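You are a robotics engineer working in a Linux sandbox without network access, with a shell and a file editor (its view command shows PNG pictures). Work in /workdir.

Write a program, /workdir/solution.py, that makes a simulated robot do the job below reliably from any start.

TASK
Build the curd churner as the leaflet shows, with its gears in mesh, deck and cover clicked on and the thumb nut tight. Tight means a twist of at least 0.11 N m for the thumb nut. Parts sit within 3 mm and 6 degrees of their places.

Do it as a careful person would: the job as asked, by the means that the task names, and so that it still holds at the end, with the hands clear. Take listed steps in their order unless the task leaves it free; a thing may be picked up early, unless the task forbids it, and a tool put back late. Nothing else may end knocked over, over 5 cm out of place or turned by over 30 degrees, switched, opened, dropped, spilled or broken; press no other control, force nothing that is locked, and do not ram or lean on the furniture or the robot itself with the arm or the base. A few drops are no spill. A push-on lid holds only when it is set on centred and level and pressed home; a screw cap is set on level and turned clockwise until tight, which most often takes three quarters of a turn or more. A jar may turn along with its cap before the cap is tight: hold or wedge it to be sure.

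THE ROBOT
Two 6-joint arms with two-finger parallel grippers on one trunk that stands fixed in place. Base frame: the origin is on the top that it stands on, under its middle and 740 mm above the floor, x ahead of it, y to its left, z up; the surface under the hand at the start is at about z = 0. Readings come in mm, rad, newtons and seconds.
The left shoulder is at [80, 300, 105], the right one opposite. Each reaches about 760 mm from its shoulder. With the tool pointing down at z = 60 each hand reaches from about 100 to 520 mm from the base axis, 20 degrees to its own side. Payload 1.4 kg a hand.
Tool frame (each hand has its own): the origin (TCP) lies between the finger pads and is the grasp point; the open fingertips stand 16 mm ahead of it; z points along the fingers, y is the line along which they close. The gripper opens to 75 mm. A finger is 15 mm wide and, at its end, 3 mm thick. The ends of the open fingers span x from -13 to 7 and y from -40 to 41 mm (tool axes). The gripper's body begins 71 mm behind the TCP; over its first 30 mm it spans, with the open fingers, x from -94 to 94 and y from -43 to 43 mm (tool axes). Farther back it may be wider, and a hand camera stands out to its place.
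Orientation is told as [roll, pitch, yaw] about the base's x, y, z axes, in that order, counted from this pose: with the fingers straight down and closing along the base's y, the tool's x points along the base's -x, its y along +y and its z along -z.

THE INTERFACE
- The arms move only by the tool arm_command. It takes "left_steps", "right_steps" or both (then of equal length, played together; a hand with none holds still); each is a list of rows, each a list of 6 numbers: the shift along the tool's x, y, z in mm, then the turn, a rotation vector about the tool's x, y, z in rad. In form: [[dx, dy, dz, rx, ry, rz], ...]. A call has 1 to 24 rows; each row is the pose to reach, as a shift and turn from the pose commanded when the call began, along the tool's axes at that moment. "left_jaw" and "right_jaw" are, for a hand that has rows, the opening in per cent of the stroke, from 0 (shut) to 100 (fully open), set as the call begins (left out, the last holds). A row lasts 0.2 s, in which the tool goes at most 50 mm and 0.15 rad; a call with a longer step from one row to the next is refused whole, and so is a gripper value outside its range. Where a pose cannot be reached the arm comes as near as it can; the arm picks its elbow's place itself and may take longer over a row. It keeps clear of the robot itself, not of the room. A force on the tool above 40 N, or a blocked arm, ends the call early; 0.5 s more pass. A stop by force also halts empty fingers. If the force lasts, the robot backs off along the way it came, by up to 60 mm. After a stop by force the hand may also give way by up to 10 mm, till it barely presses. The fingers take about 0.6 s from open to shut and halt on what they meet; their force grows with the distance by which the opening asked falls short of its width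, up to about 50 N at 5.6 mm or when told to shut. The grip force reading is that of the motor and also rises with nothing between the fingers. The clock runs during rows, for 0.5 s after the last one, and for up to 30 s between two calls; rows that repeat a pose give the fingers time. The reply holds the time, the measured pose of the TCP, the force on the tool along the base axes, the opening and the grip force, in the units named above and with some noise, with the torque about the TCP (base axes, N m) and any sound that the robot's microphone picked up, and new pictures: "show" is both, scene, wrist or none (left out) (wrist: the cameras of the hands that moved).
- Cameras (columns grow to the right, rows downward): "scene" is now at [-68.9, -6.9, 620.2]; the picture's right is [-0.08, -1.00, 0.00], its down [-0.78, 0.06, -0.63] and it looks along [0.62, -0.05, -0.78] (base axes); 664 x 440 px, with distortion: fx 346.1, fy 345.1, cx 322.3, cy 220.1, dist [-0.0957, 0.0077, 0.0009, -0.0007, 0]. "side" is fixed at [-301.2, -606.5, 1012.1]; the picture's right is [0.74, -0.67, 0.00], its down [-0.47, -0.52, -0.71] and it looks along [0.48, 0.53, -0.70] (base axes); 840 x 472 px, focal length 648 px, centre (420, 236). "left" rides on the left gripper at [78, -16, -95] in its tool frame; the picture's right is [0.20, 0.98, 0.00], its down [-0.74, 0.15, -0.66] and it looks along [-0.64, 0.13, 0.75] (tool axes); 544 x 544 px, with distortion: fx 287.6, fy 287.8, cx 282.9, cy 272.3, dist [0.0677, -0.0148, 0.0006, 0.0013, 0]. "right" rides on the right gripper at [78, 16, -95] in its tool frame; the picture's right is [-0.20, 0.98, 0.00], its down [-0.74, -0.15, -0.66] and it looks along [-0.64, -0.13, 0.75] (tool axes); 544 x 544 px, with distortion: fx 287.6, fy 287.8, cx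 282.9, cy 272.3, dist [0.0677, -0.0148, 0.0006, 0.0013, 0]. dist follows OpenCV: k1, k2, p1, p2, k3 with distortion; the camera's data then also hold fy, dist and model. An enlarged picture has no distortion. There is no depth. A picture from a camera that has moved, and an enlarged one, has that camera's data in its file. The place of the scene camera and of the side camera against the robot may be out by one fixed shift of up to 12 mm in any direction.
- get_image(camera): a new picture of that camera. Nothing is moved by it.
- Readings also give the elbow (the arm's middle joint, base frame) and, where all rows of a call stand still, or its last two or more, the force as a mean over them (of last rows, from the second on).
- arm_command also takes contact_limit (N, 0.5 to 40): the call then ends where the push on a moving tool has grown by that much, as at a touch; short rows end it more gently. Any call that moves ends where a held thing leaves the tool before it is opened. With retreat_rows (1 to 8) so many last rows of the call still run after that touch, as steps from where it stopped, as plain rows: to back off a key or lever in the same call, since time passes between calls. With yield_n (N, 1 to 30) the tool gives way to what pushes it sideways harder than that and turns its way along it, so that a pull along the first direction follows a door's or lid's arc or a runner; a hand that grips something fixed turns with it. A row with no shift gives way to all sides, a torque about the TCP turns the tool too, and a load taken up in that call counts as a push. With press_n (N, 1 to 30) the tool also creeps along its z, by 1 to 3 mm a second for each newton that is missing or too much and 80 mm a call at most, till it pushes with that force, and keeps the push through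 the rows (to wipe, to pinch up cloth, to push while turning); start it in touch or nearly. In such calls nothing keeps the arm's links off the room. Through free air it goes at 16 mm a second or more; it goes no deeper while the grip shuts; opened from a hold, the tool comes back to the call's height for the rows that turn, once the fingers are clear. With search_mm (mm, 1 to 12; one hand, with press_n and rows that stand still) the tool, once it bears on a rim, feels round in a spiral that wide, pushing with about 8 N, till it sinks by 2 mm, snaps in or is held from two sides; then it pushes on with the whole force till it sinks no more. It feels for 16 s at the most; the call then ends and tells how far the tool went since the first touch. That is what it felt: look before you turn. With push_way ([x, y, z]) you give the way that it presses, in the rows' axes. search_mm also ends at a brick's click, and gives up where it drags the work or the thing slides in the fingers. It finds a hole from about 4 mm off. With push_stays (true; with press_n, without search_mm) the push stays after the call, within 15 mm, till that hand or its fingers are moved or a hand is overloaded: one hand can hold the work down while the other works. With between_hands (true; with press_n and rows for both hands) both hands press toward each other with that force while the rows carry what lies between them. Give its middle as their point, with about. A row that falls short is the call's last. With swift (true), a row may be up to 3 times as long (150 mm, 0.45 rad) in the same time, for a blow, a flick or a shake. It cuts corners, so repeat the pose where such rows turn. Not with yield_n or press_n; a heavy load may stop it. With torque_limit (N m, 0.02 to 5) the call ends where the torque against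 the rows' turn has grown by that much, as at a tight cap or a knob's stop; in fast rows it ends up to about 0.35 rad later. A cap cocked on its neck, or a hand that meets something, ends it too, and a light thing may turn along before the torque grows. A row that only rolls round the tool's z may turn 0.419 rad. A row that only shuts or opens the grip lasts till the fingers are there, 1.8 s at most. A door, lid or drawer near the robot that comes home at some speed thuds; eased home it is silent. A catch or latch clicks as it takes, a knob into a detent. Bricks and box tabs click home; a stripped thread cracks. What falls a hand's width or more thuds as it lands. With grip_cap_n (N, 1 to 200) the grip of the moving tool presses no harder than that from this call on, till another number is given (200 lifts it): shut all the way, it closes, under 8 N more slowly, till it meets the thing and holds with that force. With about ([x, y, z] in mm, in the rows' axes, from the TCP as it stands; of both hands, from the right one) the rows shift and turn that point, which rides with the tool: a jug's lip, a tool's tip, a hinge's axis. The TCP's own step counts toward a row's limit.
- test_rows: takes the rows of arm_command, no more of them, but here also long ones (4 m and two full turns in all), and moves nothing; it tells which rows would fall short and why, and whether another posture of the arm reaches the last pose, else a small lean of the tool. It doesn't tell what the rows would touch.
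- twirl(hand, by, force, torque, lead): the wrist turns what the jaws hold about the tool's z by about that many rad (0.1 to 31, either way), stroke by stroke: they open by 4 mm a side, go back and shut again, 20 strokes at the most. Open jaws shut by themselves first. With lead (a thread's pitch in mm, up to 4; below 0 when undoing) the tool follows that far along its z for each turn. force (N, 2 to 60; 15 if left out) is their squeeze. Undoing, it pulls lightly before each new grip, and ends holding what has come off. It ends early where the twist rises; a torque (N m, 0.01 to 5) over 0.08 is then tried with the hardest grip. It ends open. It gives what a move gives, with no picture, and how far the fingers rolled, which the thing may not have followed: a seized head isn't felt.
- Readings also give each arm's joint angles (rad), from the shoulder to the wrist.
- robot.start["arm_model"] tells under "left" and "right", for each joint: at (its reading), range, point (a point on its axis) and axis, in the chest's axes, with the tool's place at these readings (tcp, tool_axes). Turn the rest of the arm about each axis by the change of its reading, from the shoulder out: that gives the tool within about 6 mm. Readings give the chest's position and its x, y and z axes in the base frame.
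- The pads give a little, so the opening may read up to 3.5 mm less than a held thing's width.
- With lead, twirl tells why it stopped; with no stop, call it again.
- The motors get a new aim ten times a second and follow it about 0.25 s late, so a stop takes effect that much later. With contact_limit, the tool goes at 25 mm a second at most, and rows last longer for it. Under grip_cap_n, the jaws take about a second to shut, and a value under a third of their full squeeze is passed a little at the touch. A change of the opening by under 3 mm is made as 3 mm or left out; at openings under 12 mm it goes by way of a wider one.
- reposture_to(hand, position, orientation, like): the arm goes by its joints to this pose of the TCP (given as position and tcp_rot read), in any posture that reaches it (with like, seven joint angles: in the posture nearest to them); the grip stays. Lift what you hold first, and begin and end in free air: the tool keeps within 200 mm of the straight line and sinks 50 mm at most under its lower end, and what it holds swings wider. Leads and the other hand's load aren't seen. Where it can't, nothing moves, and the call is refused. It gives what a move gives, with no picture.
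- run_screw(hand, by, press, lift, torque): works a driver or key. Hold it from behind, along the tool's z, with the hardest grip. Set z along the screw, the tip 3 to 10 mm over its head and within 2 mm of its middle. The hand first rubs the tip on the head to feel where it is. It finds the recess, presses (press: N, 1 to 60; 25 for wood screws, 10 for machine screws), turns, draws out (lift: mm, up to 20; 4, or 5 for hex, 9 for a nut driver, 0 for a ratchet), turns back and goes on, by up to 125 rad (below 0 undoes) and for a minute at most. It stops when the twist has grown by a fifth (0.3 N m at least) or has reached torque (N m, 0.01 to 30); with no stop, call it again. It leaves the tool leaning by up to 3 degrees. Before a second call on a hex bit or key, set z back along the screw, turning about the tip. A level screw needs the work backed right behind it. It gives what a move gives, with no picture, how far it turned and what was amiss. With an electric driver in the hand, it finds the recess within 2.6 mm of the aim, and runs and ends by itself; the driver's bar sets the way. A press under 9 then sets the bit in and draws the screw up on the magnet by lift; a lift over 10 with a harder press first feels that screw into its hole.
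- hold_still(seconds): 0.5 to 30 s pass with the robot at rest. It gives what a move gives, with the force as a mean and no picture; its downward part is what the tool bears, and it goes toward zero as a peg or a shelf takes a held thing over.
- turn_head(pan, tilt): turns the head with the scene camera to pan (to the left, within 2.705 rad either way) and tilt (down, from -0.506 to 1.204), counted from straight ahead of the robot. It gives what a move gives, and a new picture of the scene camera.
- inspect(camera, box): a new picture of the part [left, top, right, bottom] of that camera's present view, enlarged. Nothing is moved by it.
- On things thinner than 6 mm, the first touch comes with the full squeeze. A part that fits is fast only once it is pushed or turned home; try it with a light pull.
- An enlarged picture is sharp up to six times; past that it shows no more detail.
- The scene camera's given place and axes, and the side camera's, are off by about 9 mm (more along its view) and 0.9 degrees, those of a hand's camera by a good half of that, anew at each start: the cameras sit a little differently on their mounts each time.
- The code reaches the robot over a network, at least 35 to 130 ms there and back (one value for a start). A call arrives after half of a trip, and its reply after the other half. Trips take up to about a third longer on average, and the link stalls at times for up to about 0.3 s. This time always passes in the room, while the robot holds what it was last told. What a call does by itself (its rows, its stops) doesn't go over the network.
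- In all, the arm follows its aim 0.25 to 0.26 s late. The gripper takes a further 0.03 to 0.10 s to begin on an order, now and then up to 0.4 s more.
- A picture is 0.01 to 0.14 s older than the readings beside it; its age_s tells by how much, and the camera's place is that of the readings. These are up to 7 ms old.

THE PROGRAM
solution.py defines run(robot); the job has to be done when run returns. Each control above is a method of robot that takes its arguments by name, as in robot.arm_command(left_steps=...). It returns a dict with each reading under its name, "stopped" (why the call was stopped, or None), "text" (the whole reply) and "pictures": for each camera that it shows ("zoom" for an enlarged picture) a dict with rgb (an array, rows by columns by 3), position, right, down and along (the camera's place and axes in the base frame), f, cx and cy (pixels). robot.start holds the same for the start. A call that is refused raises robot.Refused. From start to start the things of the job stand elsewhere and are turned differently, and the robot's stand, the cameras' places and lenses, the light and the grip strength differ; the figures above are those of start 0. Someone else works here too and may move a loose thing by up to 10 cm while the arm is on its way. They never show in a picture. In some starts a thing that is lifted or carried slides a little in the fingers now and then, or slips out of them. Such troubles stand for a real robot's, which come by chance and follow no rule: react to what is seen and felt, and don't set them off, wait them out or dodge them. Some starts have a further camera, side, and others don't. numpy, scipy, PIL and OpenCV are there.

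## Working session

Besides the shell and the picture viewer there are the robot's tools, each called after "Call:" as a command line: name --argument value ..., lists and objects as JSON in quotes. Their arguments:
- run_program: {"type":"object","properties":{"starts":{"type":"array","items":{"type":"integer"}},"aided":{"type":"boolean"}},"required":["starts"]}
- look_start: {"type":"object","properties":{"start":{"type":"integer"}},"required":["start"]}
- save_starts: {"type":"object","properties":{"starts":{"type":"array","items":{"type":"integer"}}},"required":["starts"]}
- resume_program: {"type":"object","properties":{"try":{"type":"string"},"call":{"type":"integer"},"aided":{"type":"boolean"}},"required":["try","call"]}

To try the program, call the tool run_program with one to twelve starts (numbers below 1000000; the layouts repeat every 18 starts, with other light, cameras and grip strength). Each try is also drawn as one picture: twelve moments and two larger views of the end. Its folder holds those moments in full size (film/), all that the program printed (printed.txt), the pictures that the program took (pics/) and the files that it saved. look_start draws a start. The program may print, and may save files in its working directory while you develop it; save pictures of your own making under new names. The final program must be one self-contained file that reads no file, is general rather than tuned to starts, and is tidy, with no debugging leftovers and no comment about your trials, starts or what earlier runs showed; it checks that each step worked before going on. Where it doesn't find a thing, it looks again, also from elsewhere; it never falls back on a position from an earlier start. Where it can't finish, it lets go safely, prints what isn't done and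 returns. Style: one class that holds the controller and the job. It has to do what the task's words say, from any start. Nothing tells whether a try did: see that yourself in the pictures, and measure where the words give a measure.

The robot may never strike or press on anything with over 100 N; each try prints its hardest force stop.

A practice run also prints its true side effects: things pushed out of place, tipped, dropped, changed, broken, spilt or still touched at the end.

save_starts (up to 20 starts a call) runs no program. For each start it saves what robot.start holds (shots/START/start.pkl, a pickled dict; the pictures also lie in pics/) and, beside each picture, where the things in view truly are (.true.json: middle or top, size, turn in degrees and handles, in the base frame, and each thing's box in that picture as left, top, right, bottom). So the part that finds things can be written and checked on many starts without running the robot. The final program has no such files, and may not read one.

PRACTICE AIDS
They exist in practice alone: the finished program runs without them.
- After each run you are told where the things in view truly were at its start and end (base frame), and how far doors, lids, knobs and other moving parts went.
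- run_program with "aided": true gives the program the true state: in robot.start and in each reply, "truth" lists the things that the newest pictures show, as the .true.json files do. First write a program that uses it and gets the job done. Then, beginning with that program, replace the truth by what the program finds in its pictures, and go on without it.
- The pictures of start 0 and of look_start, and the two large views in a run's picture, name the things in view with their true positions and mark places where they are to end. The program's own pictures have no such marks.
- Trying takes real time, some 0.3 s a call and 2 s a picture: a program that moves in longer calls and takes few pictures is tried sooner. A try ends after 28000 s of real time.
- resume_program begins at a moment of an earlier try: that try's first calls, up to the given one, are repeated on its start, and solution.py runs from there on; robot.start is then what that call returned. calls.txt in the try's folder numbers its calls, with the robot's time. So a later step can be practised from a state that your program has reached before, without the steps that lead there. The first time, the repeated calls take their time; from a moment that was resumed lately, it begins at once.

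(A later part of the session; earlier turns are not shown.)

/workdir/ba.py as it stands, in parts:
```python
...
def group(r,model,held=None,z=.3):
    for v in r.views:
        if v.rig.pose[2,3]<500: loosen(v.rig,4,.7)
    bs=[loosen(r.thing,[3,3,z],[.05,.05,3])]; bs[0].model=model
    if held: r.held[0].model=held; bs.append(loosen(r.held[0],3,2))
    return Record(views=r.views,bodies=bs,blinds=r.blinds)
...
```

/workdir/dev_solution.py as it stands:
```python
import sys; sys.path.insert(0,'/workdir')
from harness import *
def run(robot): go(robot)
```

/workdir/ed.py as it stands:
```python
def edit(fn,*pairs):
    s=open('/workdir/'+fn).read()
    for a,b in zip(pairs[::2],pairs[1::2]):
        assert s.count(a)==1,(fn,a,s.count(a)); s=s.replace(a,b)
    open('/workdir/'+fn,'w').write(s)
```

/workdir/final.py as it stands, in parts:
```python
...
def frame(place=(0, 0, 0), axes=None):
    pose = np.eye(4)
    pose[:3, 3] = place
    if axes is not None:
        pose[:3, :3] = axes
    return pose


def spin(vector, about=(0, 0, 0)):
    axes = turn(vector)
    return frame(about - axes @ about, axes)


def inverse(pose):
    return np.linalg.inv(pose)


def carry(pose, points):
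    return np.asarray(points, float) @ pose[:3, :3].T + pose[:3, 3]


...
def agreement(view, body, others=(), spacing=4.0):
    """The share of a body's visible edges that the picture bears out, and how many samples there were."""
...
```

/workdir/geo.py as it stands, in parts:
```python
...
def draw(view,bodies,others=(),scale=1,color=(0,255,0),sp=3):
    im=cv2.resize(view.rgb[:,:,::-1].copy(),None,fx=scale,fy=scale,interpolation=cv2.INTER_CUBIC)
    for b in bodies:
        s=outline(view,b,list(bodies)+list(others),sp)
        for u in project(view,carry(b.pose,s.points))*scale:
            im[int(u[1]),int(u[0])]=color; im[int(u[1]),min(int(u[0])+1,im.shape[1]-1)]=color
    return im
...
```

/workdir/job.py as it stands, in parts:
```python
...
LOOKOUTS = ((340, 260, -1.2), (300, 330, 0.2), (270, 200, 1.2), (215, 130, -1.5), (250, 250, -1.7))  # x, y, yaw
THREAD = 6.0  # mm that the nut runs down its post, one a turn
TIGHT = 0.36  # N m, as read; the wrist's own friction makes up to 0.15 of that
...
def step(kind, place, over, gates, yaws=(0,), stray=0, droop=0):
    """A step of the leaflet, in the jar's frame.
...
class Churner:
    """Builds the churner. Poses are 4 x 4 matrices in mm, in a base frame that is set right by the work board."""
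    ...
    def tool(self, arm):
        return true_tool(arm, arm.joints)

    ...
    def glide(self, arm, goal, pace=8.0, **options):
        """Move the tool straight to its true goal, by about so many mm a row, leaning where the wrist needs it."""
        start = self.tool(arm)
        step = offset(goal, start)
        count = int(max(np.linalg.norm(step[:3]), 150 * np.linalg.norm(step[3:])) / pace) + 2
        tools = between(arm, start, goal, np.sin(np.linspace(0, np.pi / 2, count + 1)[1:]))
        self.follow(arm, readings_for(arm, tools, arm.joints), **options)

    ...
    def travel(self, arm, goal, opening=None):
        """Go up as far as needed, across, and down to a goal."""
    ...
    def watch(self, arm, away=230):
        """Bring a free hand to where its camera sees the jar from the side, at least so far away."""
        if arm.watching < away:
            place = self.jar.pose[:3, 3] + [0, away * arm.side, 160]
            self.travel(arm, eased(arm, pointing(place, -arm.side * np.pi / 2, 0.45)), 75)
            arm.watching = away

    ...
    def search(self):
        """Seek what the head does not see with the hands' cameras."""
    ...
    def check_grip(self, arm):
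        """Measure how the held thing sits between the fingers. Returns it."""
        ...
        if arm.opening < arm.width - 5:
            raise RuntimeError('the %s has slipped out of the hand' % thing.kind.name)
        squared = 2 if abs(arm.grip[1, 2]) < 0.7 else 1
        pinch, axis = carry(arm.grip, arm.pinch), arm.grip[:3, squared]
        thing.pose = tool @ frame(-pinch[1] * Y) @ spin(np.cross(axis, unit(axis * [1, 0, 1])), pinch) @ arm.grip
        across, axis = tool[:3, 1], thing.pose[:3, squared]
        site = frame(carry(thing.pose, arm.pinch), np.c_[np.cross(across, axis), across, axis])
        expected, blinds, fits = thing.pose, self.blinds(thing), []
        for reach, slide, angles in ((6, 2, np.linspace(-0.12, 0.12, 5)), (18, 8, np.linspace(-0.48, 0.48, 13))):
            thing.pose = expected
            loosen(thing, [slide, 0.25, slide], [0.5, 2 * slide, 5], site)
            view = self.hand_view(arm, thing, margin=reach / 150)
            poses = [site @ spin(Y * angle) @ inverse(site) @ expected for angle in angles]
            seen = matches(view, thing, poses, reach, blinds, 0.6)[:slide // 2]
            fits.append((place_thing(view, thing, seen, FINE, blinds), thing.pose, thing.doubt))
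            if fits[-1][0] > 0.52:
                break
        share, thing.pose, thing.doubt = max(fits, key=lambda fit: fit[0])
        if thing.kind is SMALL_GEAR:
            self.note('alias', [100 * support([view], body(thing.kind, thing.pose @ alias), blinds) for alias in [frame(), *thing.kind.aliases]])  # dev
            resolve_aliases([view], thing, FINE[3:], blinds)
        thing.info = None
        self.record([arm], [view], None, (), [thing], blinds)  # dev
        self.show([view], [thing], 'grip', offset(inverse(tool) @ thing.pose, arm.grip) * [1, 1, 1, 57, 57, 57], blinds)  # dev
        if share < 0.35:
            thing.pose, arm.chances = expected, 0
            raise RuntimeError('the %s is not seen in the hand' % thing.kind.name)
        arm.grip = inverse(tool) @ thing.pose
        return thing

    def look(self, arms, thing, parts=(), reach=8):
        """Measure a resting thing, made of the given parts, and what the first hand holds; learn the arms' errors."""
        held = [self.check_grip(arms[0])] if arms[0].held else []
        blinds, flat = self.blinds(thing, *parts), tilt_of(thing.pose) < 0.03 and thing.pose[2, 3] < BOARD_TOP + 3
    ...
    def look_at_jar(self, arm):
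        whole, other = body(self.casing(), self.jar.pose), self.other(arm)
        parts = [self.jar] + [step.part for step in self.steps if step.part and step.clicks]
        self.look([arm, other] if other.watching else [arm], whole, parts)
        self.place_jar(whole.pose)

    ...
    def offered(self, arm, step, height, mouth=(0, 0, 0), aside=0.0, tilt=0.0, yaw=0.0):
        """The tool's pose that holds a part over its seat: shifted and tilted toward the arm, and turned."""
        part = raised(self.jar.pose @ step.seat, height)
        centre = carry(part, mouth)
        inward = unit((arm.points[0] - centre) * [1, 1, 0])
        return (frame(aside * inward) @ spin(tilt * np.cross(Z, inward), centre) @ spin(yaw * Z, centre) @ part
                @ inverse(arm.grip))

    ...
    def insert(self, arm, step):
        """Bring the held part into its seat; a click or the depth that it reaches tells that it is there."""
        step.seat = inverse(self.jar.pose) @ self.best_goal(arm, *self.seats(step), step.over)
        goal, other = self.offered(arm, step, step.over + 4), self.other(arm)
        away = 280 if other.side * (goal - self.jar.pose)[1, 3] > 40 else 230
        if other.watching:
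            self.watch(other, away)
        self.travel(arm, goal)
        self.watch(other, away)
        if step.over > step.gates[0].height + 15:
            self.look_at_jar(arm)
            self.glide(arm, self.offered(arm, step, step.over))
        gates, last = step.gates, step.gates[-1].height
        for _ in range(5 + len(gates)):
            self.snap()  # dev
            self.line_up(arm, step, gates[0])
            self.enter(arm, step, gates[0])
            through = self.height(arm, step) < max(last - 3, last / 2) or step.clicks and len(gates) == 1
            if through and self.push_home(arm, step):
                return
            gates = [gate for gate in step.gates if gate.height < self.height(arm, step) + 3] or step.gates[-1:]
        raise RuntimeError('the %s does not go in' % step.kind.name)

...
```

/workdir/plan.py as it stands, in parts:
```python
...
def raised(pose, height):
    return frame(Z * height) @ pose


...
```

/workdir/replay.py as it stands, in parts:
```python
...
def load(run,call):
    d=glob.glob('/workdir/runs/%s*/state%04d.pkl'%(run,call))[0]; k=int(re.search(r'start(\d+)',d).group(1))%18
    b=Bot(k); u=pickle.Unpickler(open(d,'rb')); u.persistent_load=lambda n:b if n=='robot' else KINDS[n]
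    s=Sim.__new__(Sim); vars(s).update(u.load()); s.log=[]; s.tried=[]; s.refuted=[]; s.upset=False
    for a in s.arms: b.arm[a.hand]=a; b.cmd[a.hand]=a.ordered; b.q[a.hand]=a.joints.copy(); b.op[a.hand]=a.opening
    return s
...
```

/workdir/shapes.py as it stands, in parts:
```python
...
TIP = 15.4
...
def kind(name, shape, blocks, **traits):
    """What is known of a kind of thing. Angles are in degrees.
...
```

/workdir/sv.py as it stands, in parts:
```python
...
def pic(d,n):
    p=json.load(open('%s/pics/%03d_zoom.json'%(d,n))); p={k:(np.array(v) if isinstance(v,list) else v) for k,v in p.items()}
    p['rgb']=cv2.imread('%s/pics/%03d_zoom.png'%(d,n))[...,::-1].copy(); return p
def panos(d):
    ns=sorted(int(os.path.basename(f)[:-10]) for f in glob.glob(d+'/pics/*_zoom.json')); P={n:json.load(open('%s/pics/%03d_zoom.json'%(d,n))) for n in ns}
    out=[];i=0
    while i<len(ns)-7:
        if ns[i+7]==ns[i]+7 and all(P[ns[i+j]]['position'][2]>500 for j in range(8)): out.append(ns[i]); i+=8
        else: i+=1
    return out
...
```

View /workdir/v/a.png

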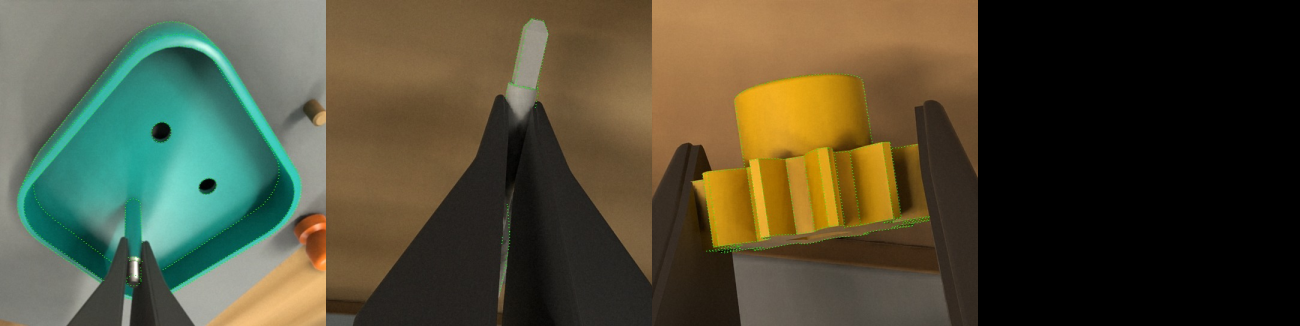

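```bash
cd /workdir && python - <<'E'
from ed import edit
edit('job.py','''THREAD = 6.0 ''','''SLIDE = 15  # mm that a part may slide down between the fingers on its way
THREAD = 6.0 ''',
'''        for reach, slide, angles in ((6, 2, np.linspace(-0.12, 0.12, 5)), (18, 8, np.linspace(-0.48, 0.48, 13))):
''','''        for reach, slide, tilts, turns in ((6, 2, range(-2, 3), [0]), (22, 8, range(-8, 9, 2), range(-6, 7, 2))):
''','''            poses = [site @ spin(Y * angle) @ inverse(site) @ expected for angle in angles]
''','''            poses = [site @ spin(0.06 * tilt * Y) @ spin(0.06 * angle * Z) @ inverse(site) @ expected
                     for tilt, angle in product(tilts, turns)]
''','''        self.travel(arm, goal)
        self.watch(other, away)
        if step.over > step.gates[0].height + 15:
            self.look_at_jar(arm)
''','''        self.travel(arm, raised(goal, SLIDE))
        self.check_grip(arm)
        self.watch(other, away)
        if step.over > step.gates[0].height + 15:
            self.glide(arm, self.offered(arm, step, step.over + 4))
            self.look_at_jar(arm)
''')
E
cat > cg.py <<'E'
from sv import *
from geo import draw
d='/workdir/runs/055_start157'; s=load('055_start157',147); s.verbose=True
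ns=sorted(int(os.path.basename(f)[:-10]) for f in glob.glob(d+'/pics/*_zoom.json'))
calls=[l.split() for l in open(d+'/calls.txt')]; ins=[int(c[0]) for c in calls if c[-1]=='inspect']; P=iter([pic(d,ns[ins.index(c)]) for c in (149,150)])
s.zoom=lambda *a:next(P); s.record=lambda *a:None
def show(views,b,tag,info,blinds):
    v=views[0]; v.rgb=np.asarray(v.rgb).astype(np.uint8); cv2.imwrite('v/a.png',draw(v,b,blinds,sp=5)); print(agreement(v,b[0],blinds),info)
s.show=show; t=time.time(); Churner.check_grip(s,s.arms[0]); print(time.time()-t)
E
python cg.py
```

```text
(0.4576730299353976, 808) [ 2.5  6.  16.4  1.9 -7.9 13.9]
1.5612115859985352
```

View /workdir/v/a.png

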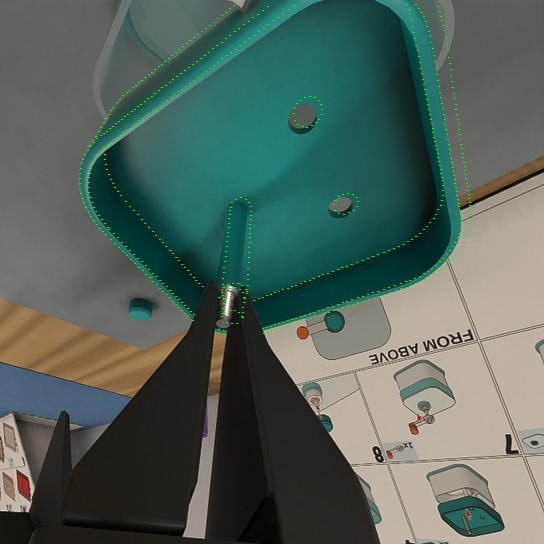

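```bash
cd /workdir && grep -h " grip " runs/05[356]*/log.txt | python -c "
import sys,re,collections,numpy as np
C=collections.defaultdict(list)
for l in sys.stdin:
    m=re.search(r'grip (.*) (\d+)/\d+ \[',l); C[m.group(1)].append(int(m.group(2)))
for k,v in C.items(): print(k,len(v),np.percentile(v,[0,2,10,50]),sum(x<=52 for x in v))
"; python - <<'E'
from ed import edit
edit('job.py','''        for reach, slide, tilts, turns in ((6, 2, range(-2, 3), [0]), (22, 8, range(-8, 9, 2), range(-6, 7, 2))):
''','''        slight = product([0], range(-2, 3), [0])
        gross = product((0, 10, 20), range(-8, 9, 2), range(-6, 7, 3))
        for reach, slide, moves in ((6, 2, slight), (14, 8, gross)):
''','''margin=reach / 150)
''','''margin=slide / 55)
''','''            poses = [site @ spin(0.06 * tilt * Y) @ spin(0.06 * angle * Z) @ inverse(site) @ expected
                     for tilt, angle in product(tilts, turns)]
''','''            poses = [frame(drop * tool[:3, 2]) @ site @ spin(0.06 * np.array([0, tilt, yaw])) @ inverse(site) @ expected
                     for drop, tilt, yaw in moves]
''')
E
python cg.py
```

```text
beater 271 [53.  62.4 67.  73. ] 0
deck 122 [21.   61.26 65.1  70.  ] 1
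small gear 166 [84. 84. 86. 88.] 0
big gear 153 [81. 82. 84. 86.] 0
cover 189 [48.   51.76 62.   73.  ] 7
crank 130 [57.  58.  63.9 71. ] 0
thumb nut 77 [80.   88.52 90.   92.  ] 0
(0.7794685492902012, 795) [ 0.6  5.6 18.4  1.1 -6.4 14.2]
1.8529109954833984
```

View /workdir/v/a.png

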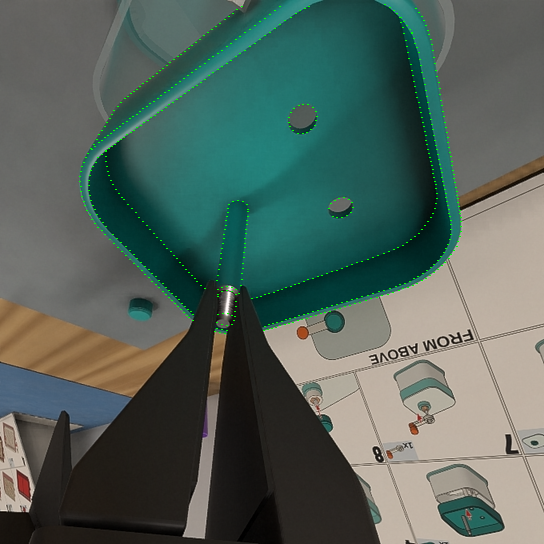

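```bash
cd /workdir && python - <<'E'
from ed import edit
edit('job.py','''        arm.grip = inverse(tool) @ thing.pose
        return thing
''','''        arm.grip = inverse(tool) @ thing.pose
        if arm.chances and carry(arm.grip, arm.pinch)[2] > TIP + 2:
            arm.chances = 0
            raise RuntimeError('the %s has slid down between the fingers' % thing.kind.name)
        return thing
''')
E
cat au.py ar.py | head -90
```

```text
# collision audit of the logic sim, optionally with things moved at random
from sim import *
class Au(Sim):
    def start_audit(s):
        s.ev={}; s.robot.trace=s.trace; s.ctx='-'; s.cur=None
    def trace(s,h,q):
        a=s.arms[h=='right']; T=true_tool(a,q)[None]; op=s.robot.op[h]; ev={}
        if s.ctx=='travel':
            th=s.obstacles(a.held)+[s.board]; ev['hand']=clearance(T,hand_balls(a,op),th)[0]
            if a.held and s.mid: k=skin(a.held.kind); ev['load']=gaps(carry(T[0]@a.grip,k),th).min()
        t,p,_=chain(a,q); st=[*p[2:4],carry(t,a.wrist)]; L=np.concatenate([np.linspace(u,v,8) for u,v in zip(st,st[1:])])
        ev['link']=gaps(L,s.obstacles(a.held)).min()-45-8; ev['self']=self_gap(a,q[None],op)[0]
        o=s.other(a); to,po,_=chain(o,s.robot.q[o.hand]); so=[*po[1:4],carry(to,o.wrist)]; Lo=np.concatenate([np.linspace(u,v,8) for u,v in zip(so,so[1:])])
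        A=np.r_[np.c_[L,np.full(len(L),45)],np.c_[carry(t,hand_balls(a,op)[:,:3]),hand_balls(a,op)[:,3]]]; B=np.r_[np.c_[Lo,np.full(len(Lo),45)],np.c_[carry(to,hand_balls(o,75)[:,:3]),hand_balls(o,75)[:,3]]]
        ev['arms']=(np.linalg.norm(A[:,None,:3]-B[:,:3],axis=2)-A[:,None,3]-B[:,3]).min()-15
        for k,v in ev.items():
            if v<s.ev.get(k,(99,))[0]: s.ev[k]=(v,s.cur,h[0],s.ctx+(' mid%d %s op%.0f %s'%(s.mid,fmt(T[0,:3,3]),op,getattr(min(th,key=lambda x:clearance(T,hand_balls(a,op),[x])[0]).kind,'name','')) if k=='hand' else ''))
    mid=False
    def travel(s,*a,**k): s.ctx='travel'; Sim.travel(s,*a,**k); s.ctx='-'
    def swing(s,*a,**k): s.mid=True; Sim.swing(s,*a,**k); s.mid=False
    def carry_out(s,step): s.cur=step.kind.name; Sim.carry_out(s,step)
    def note(s,*a):
        if a[0] in('STEP','SETDOWN','TROUBLE','ROUTE'): s.log.append(a)
def move(s,rng):
    for t in s.loose+[s.jar]:
        if rng.random()<(.5 if t is not s.jar else .2) and tilt_of(t.pose)<.05:
            for _ in range(50):
                an=rng.uniform(0,7); p=frame(rng.uniform(40,100)*np.array([np.cos(an),np.sin(an),0]))@t.pose; pts=carry(p,skin(t.kind))
                if gaps(pts,s.obstacles(t)).min()>20 and np.ptp(ground(s.board,pts))==0 and pts[:,0].min()>150:
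                    t.pose=levelled(p,ground(s.board,pts[0])); break
if __name__=='__main__':
  import io,contextlib
  for k in map(int,sys.argv[1:]):
    s=Au(Bot(k%18)); s.setup(k%18); s.start_audit()
    if k>=18: move(s,np.random.default_rng(k))
    o=io.StringIO()
    try:
        with contextlib.redirect_stdout(o): s.build()
    except Exception: print(traceback.format_exc()[-500:])
    print(k,'t%.0f'%s.robot.t,'OK' if 'is built' in o.getvalue() else o.getvalue()[-120:],' '.join('%s%s:%.0f'%(a[1][:3],a[2][0].upper(),a[4]) if a[0]=='STEP' else '%s(%s)'%(a[0],fmt(a[1])[:40]) for a in s.log if a[0]!='SETDOWN' and not(a[0]=='STEP' and a[3] and a[4]<10)),'|',' '.join('%s %.0f %s %s %s;'%(n,*v) for n,v in s.ev.items() if v[0]<6),flush=True)
# arm-to-arm gaps per step
from au import *
import io,contextlib
class A(Au):
    def carry_out(s,step):
        s.ev={}; Au.carry_out(s,step); s.out.append('%s:%.0f'%(step.kind.name[:3],s.ev.get('arms',(99,))[0]+15))
for k in map(int,sys.argv[1:]):
    s=A(Bot(k%18)); s.setup(k%18); s.start_audit(); s.out=[]
    if k>=18: move(s,np.random.default_rng(k))
    with contextlib.redirect_stdout(io.StringIO()): s.build()
    print(k,'t%.0f'%s.robot.t,' '.join(s.out),[(a[2][0],a[5]) for a in s.log if a[0]=='STEP' and a[1]=='crank'][-1],flush=True)
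```

```bash
cd /workdir && sed -i "s/for n,v in s.ev.items() if v\[0\]<6)/for n,v in s.ev.items() if v[0]<6 or n=='load')/" au.py && (timeout 570 python au.py $(seq 0 17) > s1.txt & timeout 570 python au.py $(seq 18 35) > s2.txt; wait); cat s1.txt s2.txt | cut -c1-190
```

```text
0 t846 OK  | load 17 thumb nut r travel;
1 t793 OK decR:5 | load 16 cover r travel;
2 t1004 OK beaL:55 beaR:7 | load 16 beater r travel;
3 t973 OK beaL:17 beaL:51 beaL:6 | load 16 deck l travel;
4 t947 OK beaL:7 beaR:7 | load 16 small gear l travel;
5 t779 OK  | load 16 thumb nut r travel;
6 t796 OK  | load 18 small gear r travel;
7 t838 OK beaL:6 | load 17 big gear r travel;
8 t824 OK  | load 17 cover r travel;
9 t846 OK thuR:6 | load 17 beater l travel;
10 t933 OK beaL:53 beaL:7 | load 16 cover l travel;
11 t840 OK  | load 17 big gear l travel;
12 t900 OK craL:9 | load 17 thumb nut r travel;
13 t788 OK  | load 16 beater l travel;
14 t996 OK beaL:60 beaL:7 covL:6 | load 16 beater l travel;
15 t915 OK beaL:54 beaL:17 | load 17 crank l travel;
16 t810 OK  | load 16 thumb nut r travel;
17 t820 OK covR:4 craR:24 | load 16 thumb nut r travel;
18 t852 OK  | load 16 cover r travel;
19 t800 OK decR:5 | load 16 beater l travel;
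20 t959 OK beaL:53 beaL:7 | load 16 beater l travel;
21 t933 OK beaL:17 beaL:51 beaL:6 | load 16 deck l travel;
22 t943 OK beaL:6 beaR:7 | load 16 beater r travel;
23 t880 OK decR:6 covR:4 | load 16 big gear l travel;
24 t796 OK  | load 17 deck l travel;
25 t891 OK beaR:6 | load 17 big gear r travel;
26 t838 OK  | load 17 cover r travel;
27 t847 OK thuR:6 | load 17 cover r travel;
28 t957 OK beaL:52 beaR:5 | load 17 crank l travel;
29 t841 OK  | load 17 big gear l travel;
30 t928 OK craL:9 | load 18 beater l travel;
31 t795 OK  | load 16 crank r travel;
32 t996 OK beaL:60 beaL:6 covL:5 | load 16 beater l travel;
33 t892 OK beaL:58 beaL:6 | load 16 big gear r travel;
34 t810 OK  | load 16 thumb nut r travel;
35 t785 OK craR:24 | load 16 deck l travel;
```

```bash
cd /workdir && sed -i 's/QUOTA=3/QUOTA=6/' harness.py && python build.py && cp final.py final_057.py && cp dev_solution.py solution.py
```

```text
unused [] lines 2055
```

Call:
run_program --starts '[151,157,159,161,162,163,166,171,173,175,177,178]'

```text
start 151: the program ran to its end; ended at 1035 s after 605 calls; force stops 0; side effects: none; picture: runs/057_start151/film.png
truly, at the start (base frame, mm): churner beater middle [154.0, 70.0, 12.0], turned -93.0 degrees; small gear middle [195.0, -157.0, 9.0], turned 101.0 degrees; churner beater middle [303.0, 313.0, 51.0], turned -120.0 degrees; small gear middle [242.0, -328.0, 18.0], turned 106.0 degrees; big gear middle [185.0, -73.0, 23.0], turned -42.0 degrees; churner crank middle [192.0, 222.0, 15.0], turned 54.0 degrees; gear deck middle [425.0, 160.0, 43.0], turned -90.0 degrees; gear cover middle [408.0, -174.0, 18.0], turned 29.0 degrees; thumb nut middle [459.0, -304.0, 17.0], turned -56.0 degrees; churner jar middle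 [345.0, -10.0, 44.0], turned -90.0 degrees; blue stock tumbler middle [585.0, 525.0, 45.0], turned 90.0 degrees; churner work board middle [375.0, -10.0, 12.0], turned -90.0 degrees; yellow stock tumbler middle [685.0, 455.0, 45.0], turned 90.0 degrees; purple stock tumbler middle [680.0, -475.0, 45.0], turned 90.0 degrees; green stock tumbler middle [670.0, 540.0, 45.0], turned 90.0 degrees; churner leaflet middle [646.0, 4.0, 133.0], turned -92.0 degrees
truly, at the end (base frame, mm): churner beater middle [328.0, 9.0, 58.0], turned -78.0 degrees; small gear middle [364.0, 8.0, 92.0], turned 166.0 degrees; churner beater middle [364.0, 8.0, 58.0], turned 166.0 degrees; small gear middle [329.0, 9.0, 92.0], turned -168.0 degrees; big gear middle [346.0, -26.0, 106.0], turned -90.0 degrees; churner crank middle [345.0, -51.0, 131.0], turned -92.0 degrees; gear deck middle [346.0, -12.0, 107.0], turned -91.0 degrees; gear cover middle [346.0, -12.0, 108.0], turned -91.0 degrees; thumb nut middle [346.0, -26.0, 137.0], turned -15.0 degrees
Trying again: the big gear is not where it was.
The churner is built and its thumb nut is tight.
calls 605 real 2080

start 157: the program ran to its end; ended at 954 s after 558 calls; force stops 0; side effects: none; picture: runs/057_start157/film.png
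truly, at the start (base frame, mm): churner beater middle [290.0, 353.0, 51.0], turned -20.0 degrees; small gear middle [215.0, -191.0, 14.0], turned -141.0 degrees; churner beater middle [234.0, -115.0, 51.0], turned 57.0 degrees; small gear middle [247.0, -369.0, 18.0], turned -138.0 degrees; big gear middle [242.0, -29.0, 32.0], turned 111.0 degrees; churner crank middle [232.0, 247.0, 24.0], turned -82.0 degrees; gear deck middle [390.0, 150.0, 43.0], turned 28.0 degrees; gear cover middle [436.0, -151.0, 18.0], turned -80.0 degrees; thumb nut middle [452.0, -280.0, 17.0], turned -108.0 degrees; churner jar middle [345.0, -10.0, 44.0], turned -90.0 degrees; blue stock tumbler middle [585.0, 525.0, 45.0], turned 90.0 degrees; churner work board middle [375.0, -10.0, 12.0], turned -90.0 degrees; yellow stock tumbler middle [685.0, 455.0, 45.0], turned 90.0 degrees; purple stock tumbler middle [680.0, -475.0, 45.0], turned 90.0 degrees; churner leaflet middle [639.0, -11.0, 133.0], turned -90.0 degrees; green stock tumbler middle [670.0, 540.0, 45.0], turned 90.0 degrees
truly, at the end (base frame, mm): churner beater middle [364.0, 6.0, 58.0], turned -133.0 degrees; small gear middle [328.0, 7.0, 92.0], turned 8.0 degrees; churner beater middle [328.0, 7.0, 58.0], turned 101.0 degrees; small gear middle [364.0, 7.0, 92.0], turned -45.0 degrees; big gear middle [346.0, -28.0, 106.0], turned 148.0 degrees; churner crank middle [344.0, -53.0, 131.0], turned -94.0 degrees; gear deck middle [346.0, -14.0, 107.0], turned -90.0 degrees; gear cover middle [346.0, -14.0, 108.0], turned -90.0 degrees; thumb nut middle [346.0, -28.0, 137.0], turned -55.0 degrees
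The churner is built and its thumb nut is tight.
calls 558 real 2088

start 159: the program ran to its end; ended at 1014 s after 598 calls; force stops 0; side effects: none; picture: runs/057_start159/film.png
truly, at the start (base frame, mm): churner beater middle [236.0, 192.0, 51.0], turned 50.0 degrees; small gear middle [302.0, -290.0, 18.0], turned 177.0 degrees; churner beater middle [164.0, 328.0, 16.0], turned 83.0 degrees; small gear middle [197.0, -78.0, 9.0], turned -130.0 degrees; big gear middle [261.0, -349.0, 32.0], turned 176.0 degrees; churner crank middle [321.0, 357.0, 24.0], turned -140.0 degrees; gear deck middle [372.0, 154.0, 43.0], turned -79.0 degrees; gear cover middle [481.0, -29.0, 18.0], turned -83.0 degrees; thumb nut middle [447.0, -356.0, 17.0], turned 0.0 degrees; churner jar middle [345.0, -10.0, 44.0], turned -90.0 degrees; blue stock tumbler middle [585.0, 525.0, 45.0], turned 90.0 degrees; churner work board middle [375.0, -10.0, 12.0], turned -90.0 degrees; yellow stock tumbler middle [685.0, 455.0, 45.0], turned 90.0 degrees; purple stock tumbler middle [680.0, -475.0, 45.0], turned 90.0 degrees; green stock tumbler middle [670.0, 540.0, 45.0], turned 90.0 degrees; churner leaflet middle [648.0, -10.0, 133.0], turned -90.0 degrees
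truly, at the end (base frame, mm): churner beater middle [364.0, 7.0, 58.0], turned -14.0 degrees; small gear middle [364.0, 8.0, 92.0], turned -104.0 degrees; churner beater middle [328.0, 7.0, 58.0], turned 131.0 degrees; small gear middle [329.0, 7.0, 92.0], turned -141.0 degrees; big gear middle [346.0, -27.0, 106.0], turned -88.0 degrees; churner crank middle [346.0, -52.0, 131.0], turned -90.0 degrees; gear deck middle [346.0, -13.0, 107.0], turned -90.0 degrees; gear cover middle [346.0, -13.0, 108.0], turned -91.0 degrees; thumb nut middle [346.0, -27.0, 137.0], turned 62.0 degrees
The churner is built and its thumb nut is tight.
calls 598 real 2072

start 161: the program ran to its end; ended at 970 s after 585 calls; force stops 0; side effects: none; picture: runs/057_start161/film.png
truly, at the start (base frame, mm): churner beater middle [258.0, 289.0, 51.0], turned -93.0 degrees; small gear middle [161.0, -37.0, 9.0], turned 167.0 degrees; churner beater middle [154.0, 55.0, 42.0], turned 55.0 degrees; small gear middle [247.0, 126.0, 18.0], turned -4.0 degrees; big gear middle [212.0, -200.0, 32.0], turned -178.0 degrees; churner crank middle [154.0, 275.0, 15.0], turned -79.0 degrees; gear deck middle [355.0, 237.0, 43.0], turned 113.0 degrees; gear cover middle [364.0, -150.0, 18.0], turned 88.0 degrees; thumb nut middle [353.0, -302.0, 17.0], turned 92.0 degrees; purple stock tumbler middle [630.0, -425.0, 45.0], turned 90.0 degrees; churner work board middle [325.0, 40.0, 12.0], turned -90.0 degrees; churner jar middle [295.0, 40.0, 44.0], turned -90.0 degrees; blue stock tumbler middle [535.0, 575.0, 45.0], turned 90.0 degrees; churner leaflet middle [598.0, 40.0, 133.0], turned -90.0 degrees; red stock tumbler middle [625.0, -510.0, 45.0], turned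 90.0 degrees; yellow stock tumbler middle [635.0, 505.0, 45.0], turned 90.0 degrees
truly, at the end (base frame, mm): churner beater middle [279.0, 57.0, 58.0], turned -166.0 degrees; small gear middle [316.0, 58.0, 92.0], turned 138.0 degrees; churner beater middle [316.0, 57.0, 58.0], turned 48.0 degrees; small gear middle [280.0, 57.0, 92.0], turned 14.0 degrees; big gear middle [298.0, 23.0, 106.0], turned -88.0 degrees; churner crank middle [298.0, -2.0, 131.0], turned -90.0 degrees; gear deck middle [298.0, 37.0, 107.0], turned -89.0 degrees; gear cover middle [298.0, 37.0, 108.0], turned -89.0 degrees; thumb nut middle [298.0, 23.0, 137.0], turned 158.0 degrees
The churner is built and its thumb nut is tight.
calls 585 real 2144

start 162: the program ran to its end; ended at 1000 s after 599 calls; force stops 0; side effects: none; picture: runs/057_start162/film.png
truly, at the start (base frame, mm): churner beater middle [257.0, 190.0, 51.0], turned 103.0 degrees; small gear middle [216.0, -131.0, 14.0], turned -146.0 degrees; churner beater middle [276.0, 260.0, 51.0], turned 71.0 degrees; small gear middle [210.0, -4.0, 9.0], turned -151.0 degrees; big gear middle [308.0, -275.0, 32.0], turned -134.0 degrees; churner crank middle [295.0, 344.0, 24.0], turned 93.0 degrees; gear deck middle [464.0, 263.0, 43.0], turned 75.0 degrees; gear cover middle [378.0, -132.0, 18.0], turned -174.0 degrees; thumb nut middle [423.0, -295.0, 17.0], turned -177.0 degrees; churner jar middle [345.0, 40.0, 44.0], turned -90.0 degrees; churner work board middle [375.0, 40.0, 12.0], turned -90.0 degrees; purple stock tumbler middle [680.0, -425.0, 45.0], turned 90.0 degrees; blue stock tumbler middle [585.0, 575.0, 45.0], turned 90.0 degrees; churner leaflet middle [652.0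, -38.0, 133.0], turned -90.0 degrees; red stock tumbler middle [675.0, -510.0, 45.0], turned 90.0 degrees; yellow stock tumbler middle [685.0, 505.0, 45.0], turned 90.0 degrees
truly, at the end (base frame, mm): churner beater middle [327.0, 58.0, 58.0], turned 37.0 degrees; small gear middle [328.0, 59.0, 92.0], turned -48.0 degrees; churner beater middle [363.0, 57.0, 58.0], turned 12.0 degrees; small gear middle [364.0, 57.0, 92.0], turned 106.0 degrees; big gear middle [344.0, 24.0, 106.0], turned -151.0 degrees; churner crank middle [343.0, -2.0, 131.0], turned -92.0 degrees; gear deck middle [344.0, 37.0, 107.0], turned -92.0 degrees; gear cover middle [344.0, 37.0, 108.0], turned -92.0 degrees; thumb nut middle [344.0, 23.0, 137.0], turned -135.0 degrees
Trying again: the big gear is not where it was.
The churner is built and its thumb nut is tight.
calls 599 real 2097

start 163: the program ran to its end; ended at 949 s after 576 calls; force stops 0; side effects: none; picture: runs/057_start163/film.png
truly, at the start (base frame, mm): churner beater middle [286.0, 263.0, 51.0], turned 52.0 degrees; small gear middle [212.0, -103.0, 13.0], turned 63.0 degrees; churner beater middle [227.0, 7.0, 51.0], turned 138.0 degrees; small gear middle [210.0, -318.0, 9.0], turned -63.0 degrees; big gear middle [201.0, -232.0, 27.0], turned -39.0 degrees; churner crank middle [186.0, 205.0, 15.0], turned -58.0 degrees; gear deck middle [466.0, -39.0, 43.0], turned 93.0 degrees; gear cover middle [467.0, -204.0, 18.0], turned 6.0 degrees; thumb nut middle [480.0, -292.0, 17.0], turned 130.0 degrees; churner jar middle [345.0, -10.0, 44.0], turned -90.0 degrees; blue stock tumbler middle [585.0, 525.0, 45.0], turned 90.0 degrees; churner work board middle [375.0, -10.0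, 12.0], turned -90.0 degrees; yellow stock tumbler middle [685.0, 455.0, 45.0], turned 90.0 degrees; purple stock tumbler middle [680.0, -475.0, 45.0], turned 90.0 degrees; churner leaflet middle [645.0, -37.0, 133.0], turned -88.0 degrees; green stock tumbler middle [670.0, 540.0, 45.0], turned 90.0 degrees
truly, at the end (base frame, mm): churner beater middle [364.0, 5.0, 58.0], turned -14.0 degrees; small gear middle [364.0, 5.0, 92.0], turned -14.0 degrees; churner beater middle [328.0, 6.0, 58.0], turned 132.0 degrees; small gear middle [328.0, 6.0, 92.0], turned 41.0 degrees; big gear middle [346.0, -29.0, 106.0], turned 90.0 degrees; churner crank middle [345.0, -54.0, 131.0], turned -92.0 degrees; gear deck middle [346.0, -15.0, 107.0], turned -91.0 degrees; gear cover middle [346.0, -15.0, 108.0], turned -91.0 degrees; thumb nut middle [345.0, -29.0, 137.0], turned 173.0 degrees
Trying again: the deck is not where it was.
The churner is built and its thumb nut is tight.
calls 576 real 1975

start 166: the program ran to its end; ended at 1093 s after 623 calls; force stops 0; side effects: none; picture: runs/057_start166/film.png
truly, at the start (base frame, mm): churner beater middle [96.0, 84.0, 12.0], turned 81.0 degrees; small gear middle [221.0, 172.0, 18.0], turned -143.0 degrees; churner beater middle [252.0, 488.0, 12.0], turned 179.0 degrees; small gear middle [147.0, -177.0, 9.0], turned -175.0 degrees; big gear middle [177.0, 9.0, 32.0], turned 12.0 degrees; churner crank middle [209.0, 363.0, 24.0], turned 178.0 degrees; gear deck middle [376.0, 252.0, 43.0], turned 73.0 degrees; gear cover middle [410.0, -93.0, 18.0], turned -72.0 degrees; thumb nut middle [383.0, -213.0, 17.0], turned -151.0 degrees; purple stock tumbler middle [630.0, -425.0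, 45.0], turned 90.0 degrees; churner work board middle [325.0, 40.0, 12.0], turned -90.0 degrees; churner jar middle [295.0, 40.0, 44.0], turned -90.0 degrees; churner leaflet middle [597.0, 67.0, 133.0], turned -91.0 degrees; blue stock tumbler middle [535.0, 575.0, 45.0], turned 90.0 degrees; red stock tumbler middle [625.0, -510.0, 45.0], turned 90.0 degrees; yellow stock tumbler middle [635.0, 505.0, 45.0], turned 90.0 degrees
truly, at the end (base frame, mm): churner beater middle [277.0, 57.0, 58.0], turned 44.0 degrees; small gear middle [313.0, 58.0, 92.0], turned -129.0 degrees; churner beater middle [313.0, 58.0, 58.0], turned -41.0 degrees; small gear middle [277.0, 58.0, 92.0], turned 136.0 degrees; big gear middle [296.0, 24.0, 106.0], turned 32.0 degrees; churner crank middle [296.0, -2.0, 131.0], turned -90.0 degrees; gear deck middle [296.0, 37.0, 107.0], turned -89.0 degrees; gear cover middle [296.0, 37.0, 108.0], turned -89.0 degrees; thumb nut middle [296.0, 23.0, 137.0], turned -103.0 degrees
The churner is built and its thumb nut is tight.
calls 623 real 2192

start 171: the program ran to its end; ended at 992 s after 612 calls; force stops 0; side effects: none; picture: runs/057_start171/film.png
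truly, at the start (base frame, mm): churner beater middle [256.0, 30.0, 51.0], turned -143.0 degrees; small gear middle [250.0, 223.0, 18.0], turned 24.0 degrees; churner beater middle [257.0, 421.0, 51.0], turned 118.0 degrees; small gear middle [205.0, -135.0, 9.0], turned -95.0 degrees; big gear middle [229.0, -243.0, 32.0], turned -56.0 degrees; churner crank middle [189.0, 155.0, 15.0], turned 20.0 degrees; gear deck middle [413.0, 277.0, 43.0], turned -54.0 degrees; gear cover middle [454.0, -126.0, 18.0], turned -140.0 degrees; thumb nut middle [413.0, -305.0, 13.0], turned 25.0 degrees; churner jar middle [345.0, 90.0, 44.0], turned -90.0 degrees; churner work board middle [375.0, 90.0, 12.0], turned -90.0 degrees; purple stock tumbler middle [680.0, -375.0, 45.0], turned 90.0 degrees; churner leaflet middle [652.0, 115.0, 133.0], turned -90.0 degrees; red stock tumbler middle [675.0, -460.0, 45.0], turned 90.0 degrees; blue stock tumbler middle [585.0, 625.0, 45.0], turned 90.0 degrees; yellow stock tumbler middle [685.0, 555.0, 45.0], turned 90.0 degrees
truly, at the end (base frame, mm): churner beater middle [364.0, 109.0, 58.0], turned 166.0 degrees; small gear middle [364.0, 109.0, 92.0], turned -15.0 degrees; churner beater middle [328.0, 109.0, 58.0], turned 13.0 degrees; small gear middle [328.0, 109.0, 92.0], turned -79.0 degrees; big gear middle [346.0, 75.0, 106.0], turned -88.0 degrees; churner crank middle [347.0, 50.0, 131.0], turned -90.0 degrees; gear deck middle [346.0, 89.0, 107.0], turned -90.0 degrees; gear cover middle [346.0, 89.0, 108.0], turned -90.0 degrees; thumb nut middle [346.0, 75.0, 137.0], turned -140.0 degrees
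The churner is built and its thumb nut is tight.
calls 612 real 2104

start 173: the program ran to its end; ended at 1207 s after 728 calls; force stops 0; side effects: none; picture: runs/057_start173/film.png
truly, at the start (base frame, mm): churner beater middle [192.0, 105.0, 42.0], turned 139.0 degrees; small gear middle [209.0, -210.0, 9.0], turned 79.0 degrees; churner beater middle [304.0, 229.0, 51.0], turned -2.0 degrees; small gear middle [234.0, -88.0, 18.0], turned -132.0 degrees; big gear middle [216.0, 12.0, 30.0], turned -31.0 degrees; churner crank middle [194.0, 344.0, 15.0], turned 42.0 degrees; gear deck middle [442.0, 275.0, 43.0], turned -91.0 degrees; gear cover middle [353.0, -85.0, 18.0], turned -28.0 degrees; thumb nut middle [406.0, -234.0, 17.0], turned 20.0 degrees; churner jar middle [345.0, 90.0, 44.0], turned -90.0 degrees; churner work board middle [375.0, 90.0, 12.0], turned -90.0 degrees; purple stock tumbler middle [680.0, -375.0, 45.0], turned 90.0 degrees; churner leaflet middle [652.0, 80.0, 133.0], turned -90.0 degrees; red stock tumbler middle [675.0, -460.0, 45.0], turned 90.0 degrees; blue stock tumbler middle [585.0, 625.0, 45.0], turned 90.0 degrees; yellow stock tumbler middle [685.0, 555.0, 45.0], turned 90.0 degrees
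truly, at the end (base frame, mm): churner beater middle [321.0, 106.0, 58.0], turned 131.0 degrees; small gear middle [321.0, 106.0, 92.0], turned 125.0 degrees; churner beater middle [357.0, 110.0, 58.0], turned -43.0 degrees; small gear middle [357.0, 110.0, 92.0], turned -49.0 degrees; big gear middle [342.0, 74.0, 106.0], turned 90.0 degrees; churner crank middle [343.0, 49.0, 131.0], turned -89.0 degrees; gear deck middle [341.0, 88.0, 107.0], turned -86.0 degrees; gear cover middle [341.0, 88.0, 108.0], turned -86.0 degrees; thumb nut middle [342.0, 74.0, 137.0], turned 66.0 degrees
Trying again: the cover is not where it was.
Trying again: the cover has slid down between the fingers.
The churner is built and its thumb nut is tight.
calls 728 real 2511

start 175: the program ran to its end; ended at 980 s after 613 calls; force stops 0; side effects: none; picture: runs/057_start175/film.png
truly, at the start (base frame, mm): churner beater middle [290.0, 353.0, 51.0], turned -20.0 degrees; small gear middle [215.0, -191.0, 14.0], turned -141.0 degrees; churner beater middle [234.0, -115.0, 51.0], turned 57.0 degrees; small gear middle [247.0, -369.0, 18.0], turned -138.0 degrees; big gear middle [242.0, -29.0, 32.0], turned 111.0 degrees; churner crank middle [232.0, 247.0, 24.0], turned -82.0 degrees; gear deck middle [390.0, 150.0, 43.0], turned 28.0 degrees; gear cover middle [436.0, -151.0, 18.0], turned -80.0 degrees; thumb nut middle [452.0, -280.0, 17.0], turned -108.0 degrees; churner jar middle [345.0, -10.0, 44.0], turned -90.0 degrees; blue stock tumbler middle [585.0, 525.0, 45.0], turned 90.0 degrees; churner work board middle [375.0, -10.0, 12.0], turned -90.0 degrees; yellow stock tumbler middle [685.0, 455.0, 45.0], turned 90.0 degrees; purple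 stock tumbler middle [680.0, -475.0, 45.0], turned 90.0 degrees; churner leaflet middle [639.0, -11.0, 133.0], turned -90.0 degrees; green stock tumbler middle [670.0, 540.0, 45.0], turned 90.0 degrees
truly, at the end (base frame, mm): churner beater middle [363.0, 5.0, 58.0], turned -106.0 degrees; small gear middle [328.0, 5.0, 92.0], turned 3.0 degrees; churner beater middle [328.0, 5.0, 58.0], turned 98.0 degrees; small gear middle [363.0, 5.0, 92.0], turned -111.0 degrees; big gear middle [345.0, -29.0, 106.0], turned 150.0 degrees; churner crank middle [345.0, -54.0, 131.0], turned -91.0 degrees; gear deck middle [346.0, -15.0, 107.0], turned -91.0 degrees; gear cover middle [346.0, -15.0, 108.0], turned -92.0 degrees; thumb nut middle [345.0, -29.0, 137.0], turned -74.0 degrees
Trying again: stopped in row 10 (left hand): the held thing left the tool; the commanded pose is now the measured one.
The churner is built and its thumb nut is tight.
calls 613 real 2146

start 177: the program ran to its end; ended at 980 s after 606 calls; force stops 0; side effects: none; picture: runs/057_start177/film.png
truly, at the start (base frame, mm): churner beater middle [236.0, 192.0, 51.0], turned 50.0 degrees; small gear middle [302.0, -290.0, 18.0], turned 177.0 degrees; churner beater middle [164.0, 328.0, 16.0], turned 83.0 degrees; small gear middle [197.0, -78.0, 9.0], turned -130.0 degrees; big gear middle [261.0, -349.0, 32.0], turned 176.0 degrees; churner crank middle [321.0, 357.0, 24.0], turned -140.0 degrees; gear deck middle [372.0, 154.0, 43.0], turned -79.0 degrees; gear cover middle [481.0, -29.0, 18.0], turned -83.0 degrees; thumb nut middle [447.0, -356.0, 17.0], turned 0.0 degrees; churner jar middle [345.0, -10.0, 44.0], turned -90.0 degrees; blue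 stock tumbler middle [585.0, 525.0, 45.0], turned 90.0 degrees; churner work board middle [375.0, -10.0, 12.0], turned -90.0 degrees; yellow stock tumbler middle [685.0, 455.0, 45.0], turned 90.0 degrees; purple stock tumbler middle [680.0, -475.0, 45.0], turned 90.0 degrees; green stock tumbler middle [670.0, 540.0, 45.0], turned 90.0 degrees; churner leaflet middle [648.0, -10.0, 133.0], turned -90.0 degrees
truly, at the end (base frame, mm): churner beater middle [359.0, 10.0, 58.0], turned -10.0 degrees; small gear middle [359.0, 10.0, 92.0], turned -101.0 degrees; churner beater middle [323.0, 8.0, 58.0], turned -166.0 degrees; small gear middle [323.0, 9.0, 92.0], turned -167.0 degrees; big gear middle [342.0, -25.0, 106.0], turned -86.0 degrees; churner crank middle [343.0, -51.0, 131.0], turned -88.0 degrees; gear deck middle [341.0, -11.0, 107.0], turned -88.0 degrees; gear cover middle [341.0, -11.0, 108.0], turned -88.0 degrees; thumb nut middle [342.0, -25.0, 137.0], turned 50.0 degrees
The churner is built and its thumb nut is tight.
calls 606 real 2055

start 178: the program ran to its end; ended at 982 s after 589 calls; force stops 0; side effects: none; picture: runs/057_start178/film.png
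truly, at the start (base frame, mm): churner beater middle [198.0, 139.0, 42.0], turned 101.0 degrees; small gear middle [199.0, 284.0, 9.0], turned 156.0 degrees; churner beater middle [259.0, 255.0, 51.0], turned -157.0 degrees; small gear middle [200.0, 56.0, 9.0], turned 32.0 degrees; big gear middle [217.0, -192.0, 30.0], turned -64.0 degrees; churner crank middle [216.0, 422.0, 22.0], turned -126.0 degrees; gear deck middle [389.0, 311.0, 43.0], turned 179.0 degrees; gear cover middle [391.0, -91.0, 18.0], turned -148.0 degrees; thumb nut middle [386.0, -243.0, 17.0], turned 41.0 degrees; churner jar middle [345.0, 90.0, 44.0], turned -90.0 degrees; churner work board middle [375.0, 90.0, 12.0], turned -90.0 degrees; purple stock tumbler middle [680.0, -375.0, 45.0], turned 90.0 degrees; churner leaflet middle [646.0, 86.0, 133.0], turned -90.0 degrees; red stock tumbler middle [675.0, -460.0, 45.0], turned 90.0 degrees; blue stock tumbler middle [585.0, 625.0, 45.0], turned 90.0 degrees; yellow stock tumbler middle [685.0, 555.0, 45.0], turned 90.0 degrees
truly, at the end (base frame, mm): churner beater middle [332.0, 107.0, 58.0], turned 70.0 degrees; small gear middle [332.0, 107.0, 92.0], turned 160.0 degrees; churner beater middle [368.0, 105.0, 58.0], turned 133.0 degrees; small gear middle [368.0, 105.0, 92.0], turned 43.0 degrees; big gear middle [348.0, 72.0, 106.0], turned 29.0 degrees; churner crank middle [347.0, 47.0, 131.0], turned -92.0 degrees; gear deck middle [348.0, 86.0, 107.0], turned -94.0 degrees; gear cover middle [348.0, 86.0, 108.0], turned -94.0 degrees; thumb nut middle [348.0, 72.0, 137.0], turned 67.0 degrees
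Trying again: the big gear has slid down between the fingers.
The churner is built and its thumb nut is tight.
calls 589 real 2192
```

```bash
cd /workdir && python build.py && cp final.py solution.py && cmp final.py final_057.py && wc -l final.py && ls runs | tail -20
```

```text
unused [] lines 2055
2055 final.py
056_start204
056_start205
056_start206
056_start207
056_start208
056_start210
056_start212
056_start215
057_start151
057_start157
057_start159
057_start161
057_start162
057_start163
057_start166
057_start171
057_start173
057_start175
057_start177
057_start178
```

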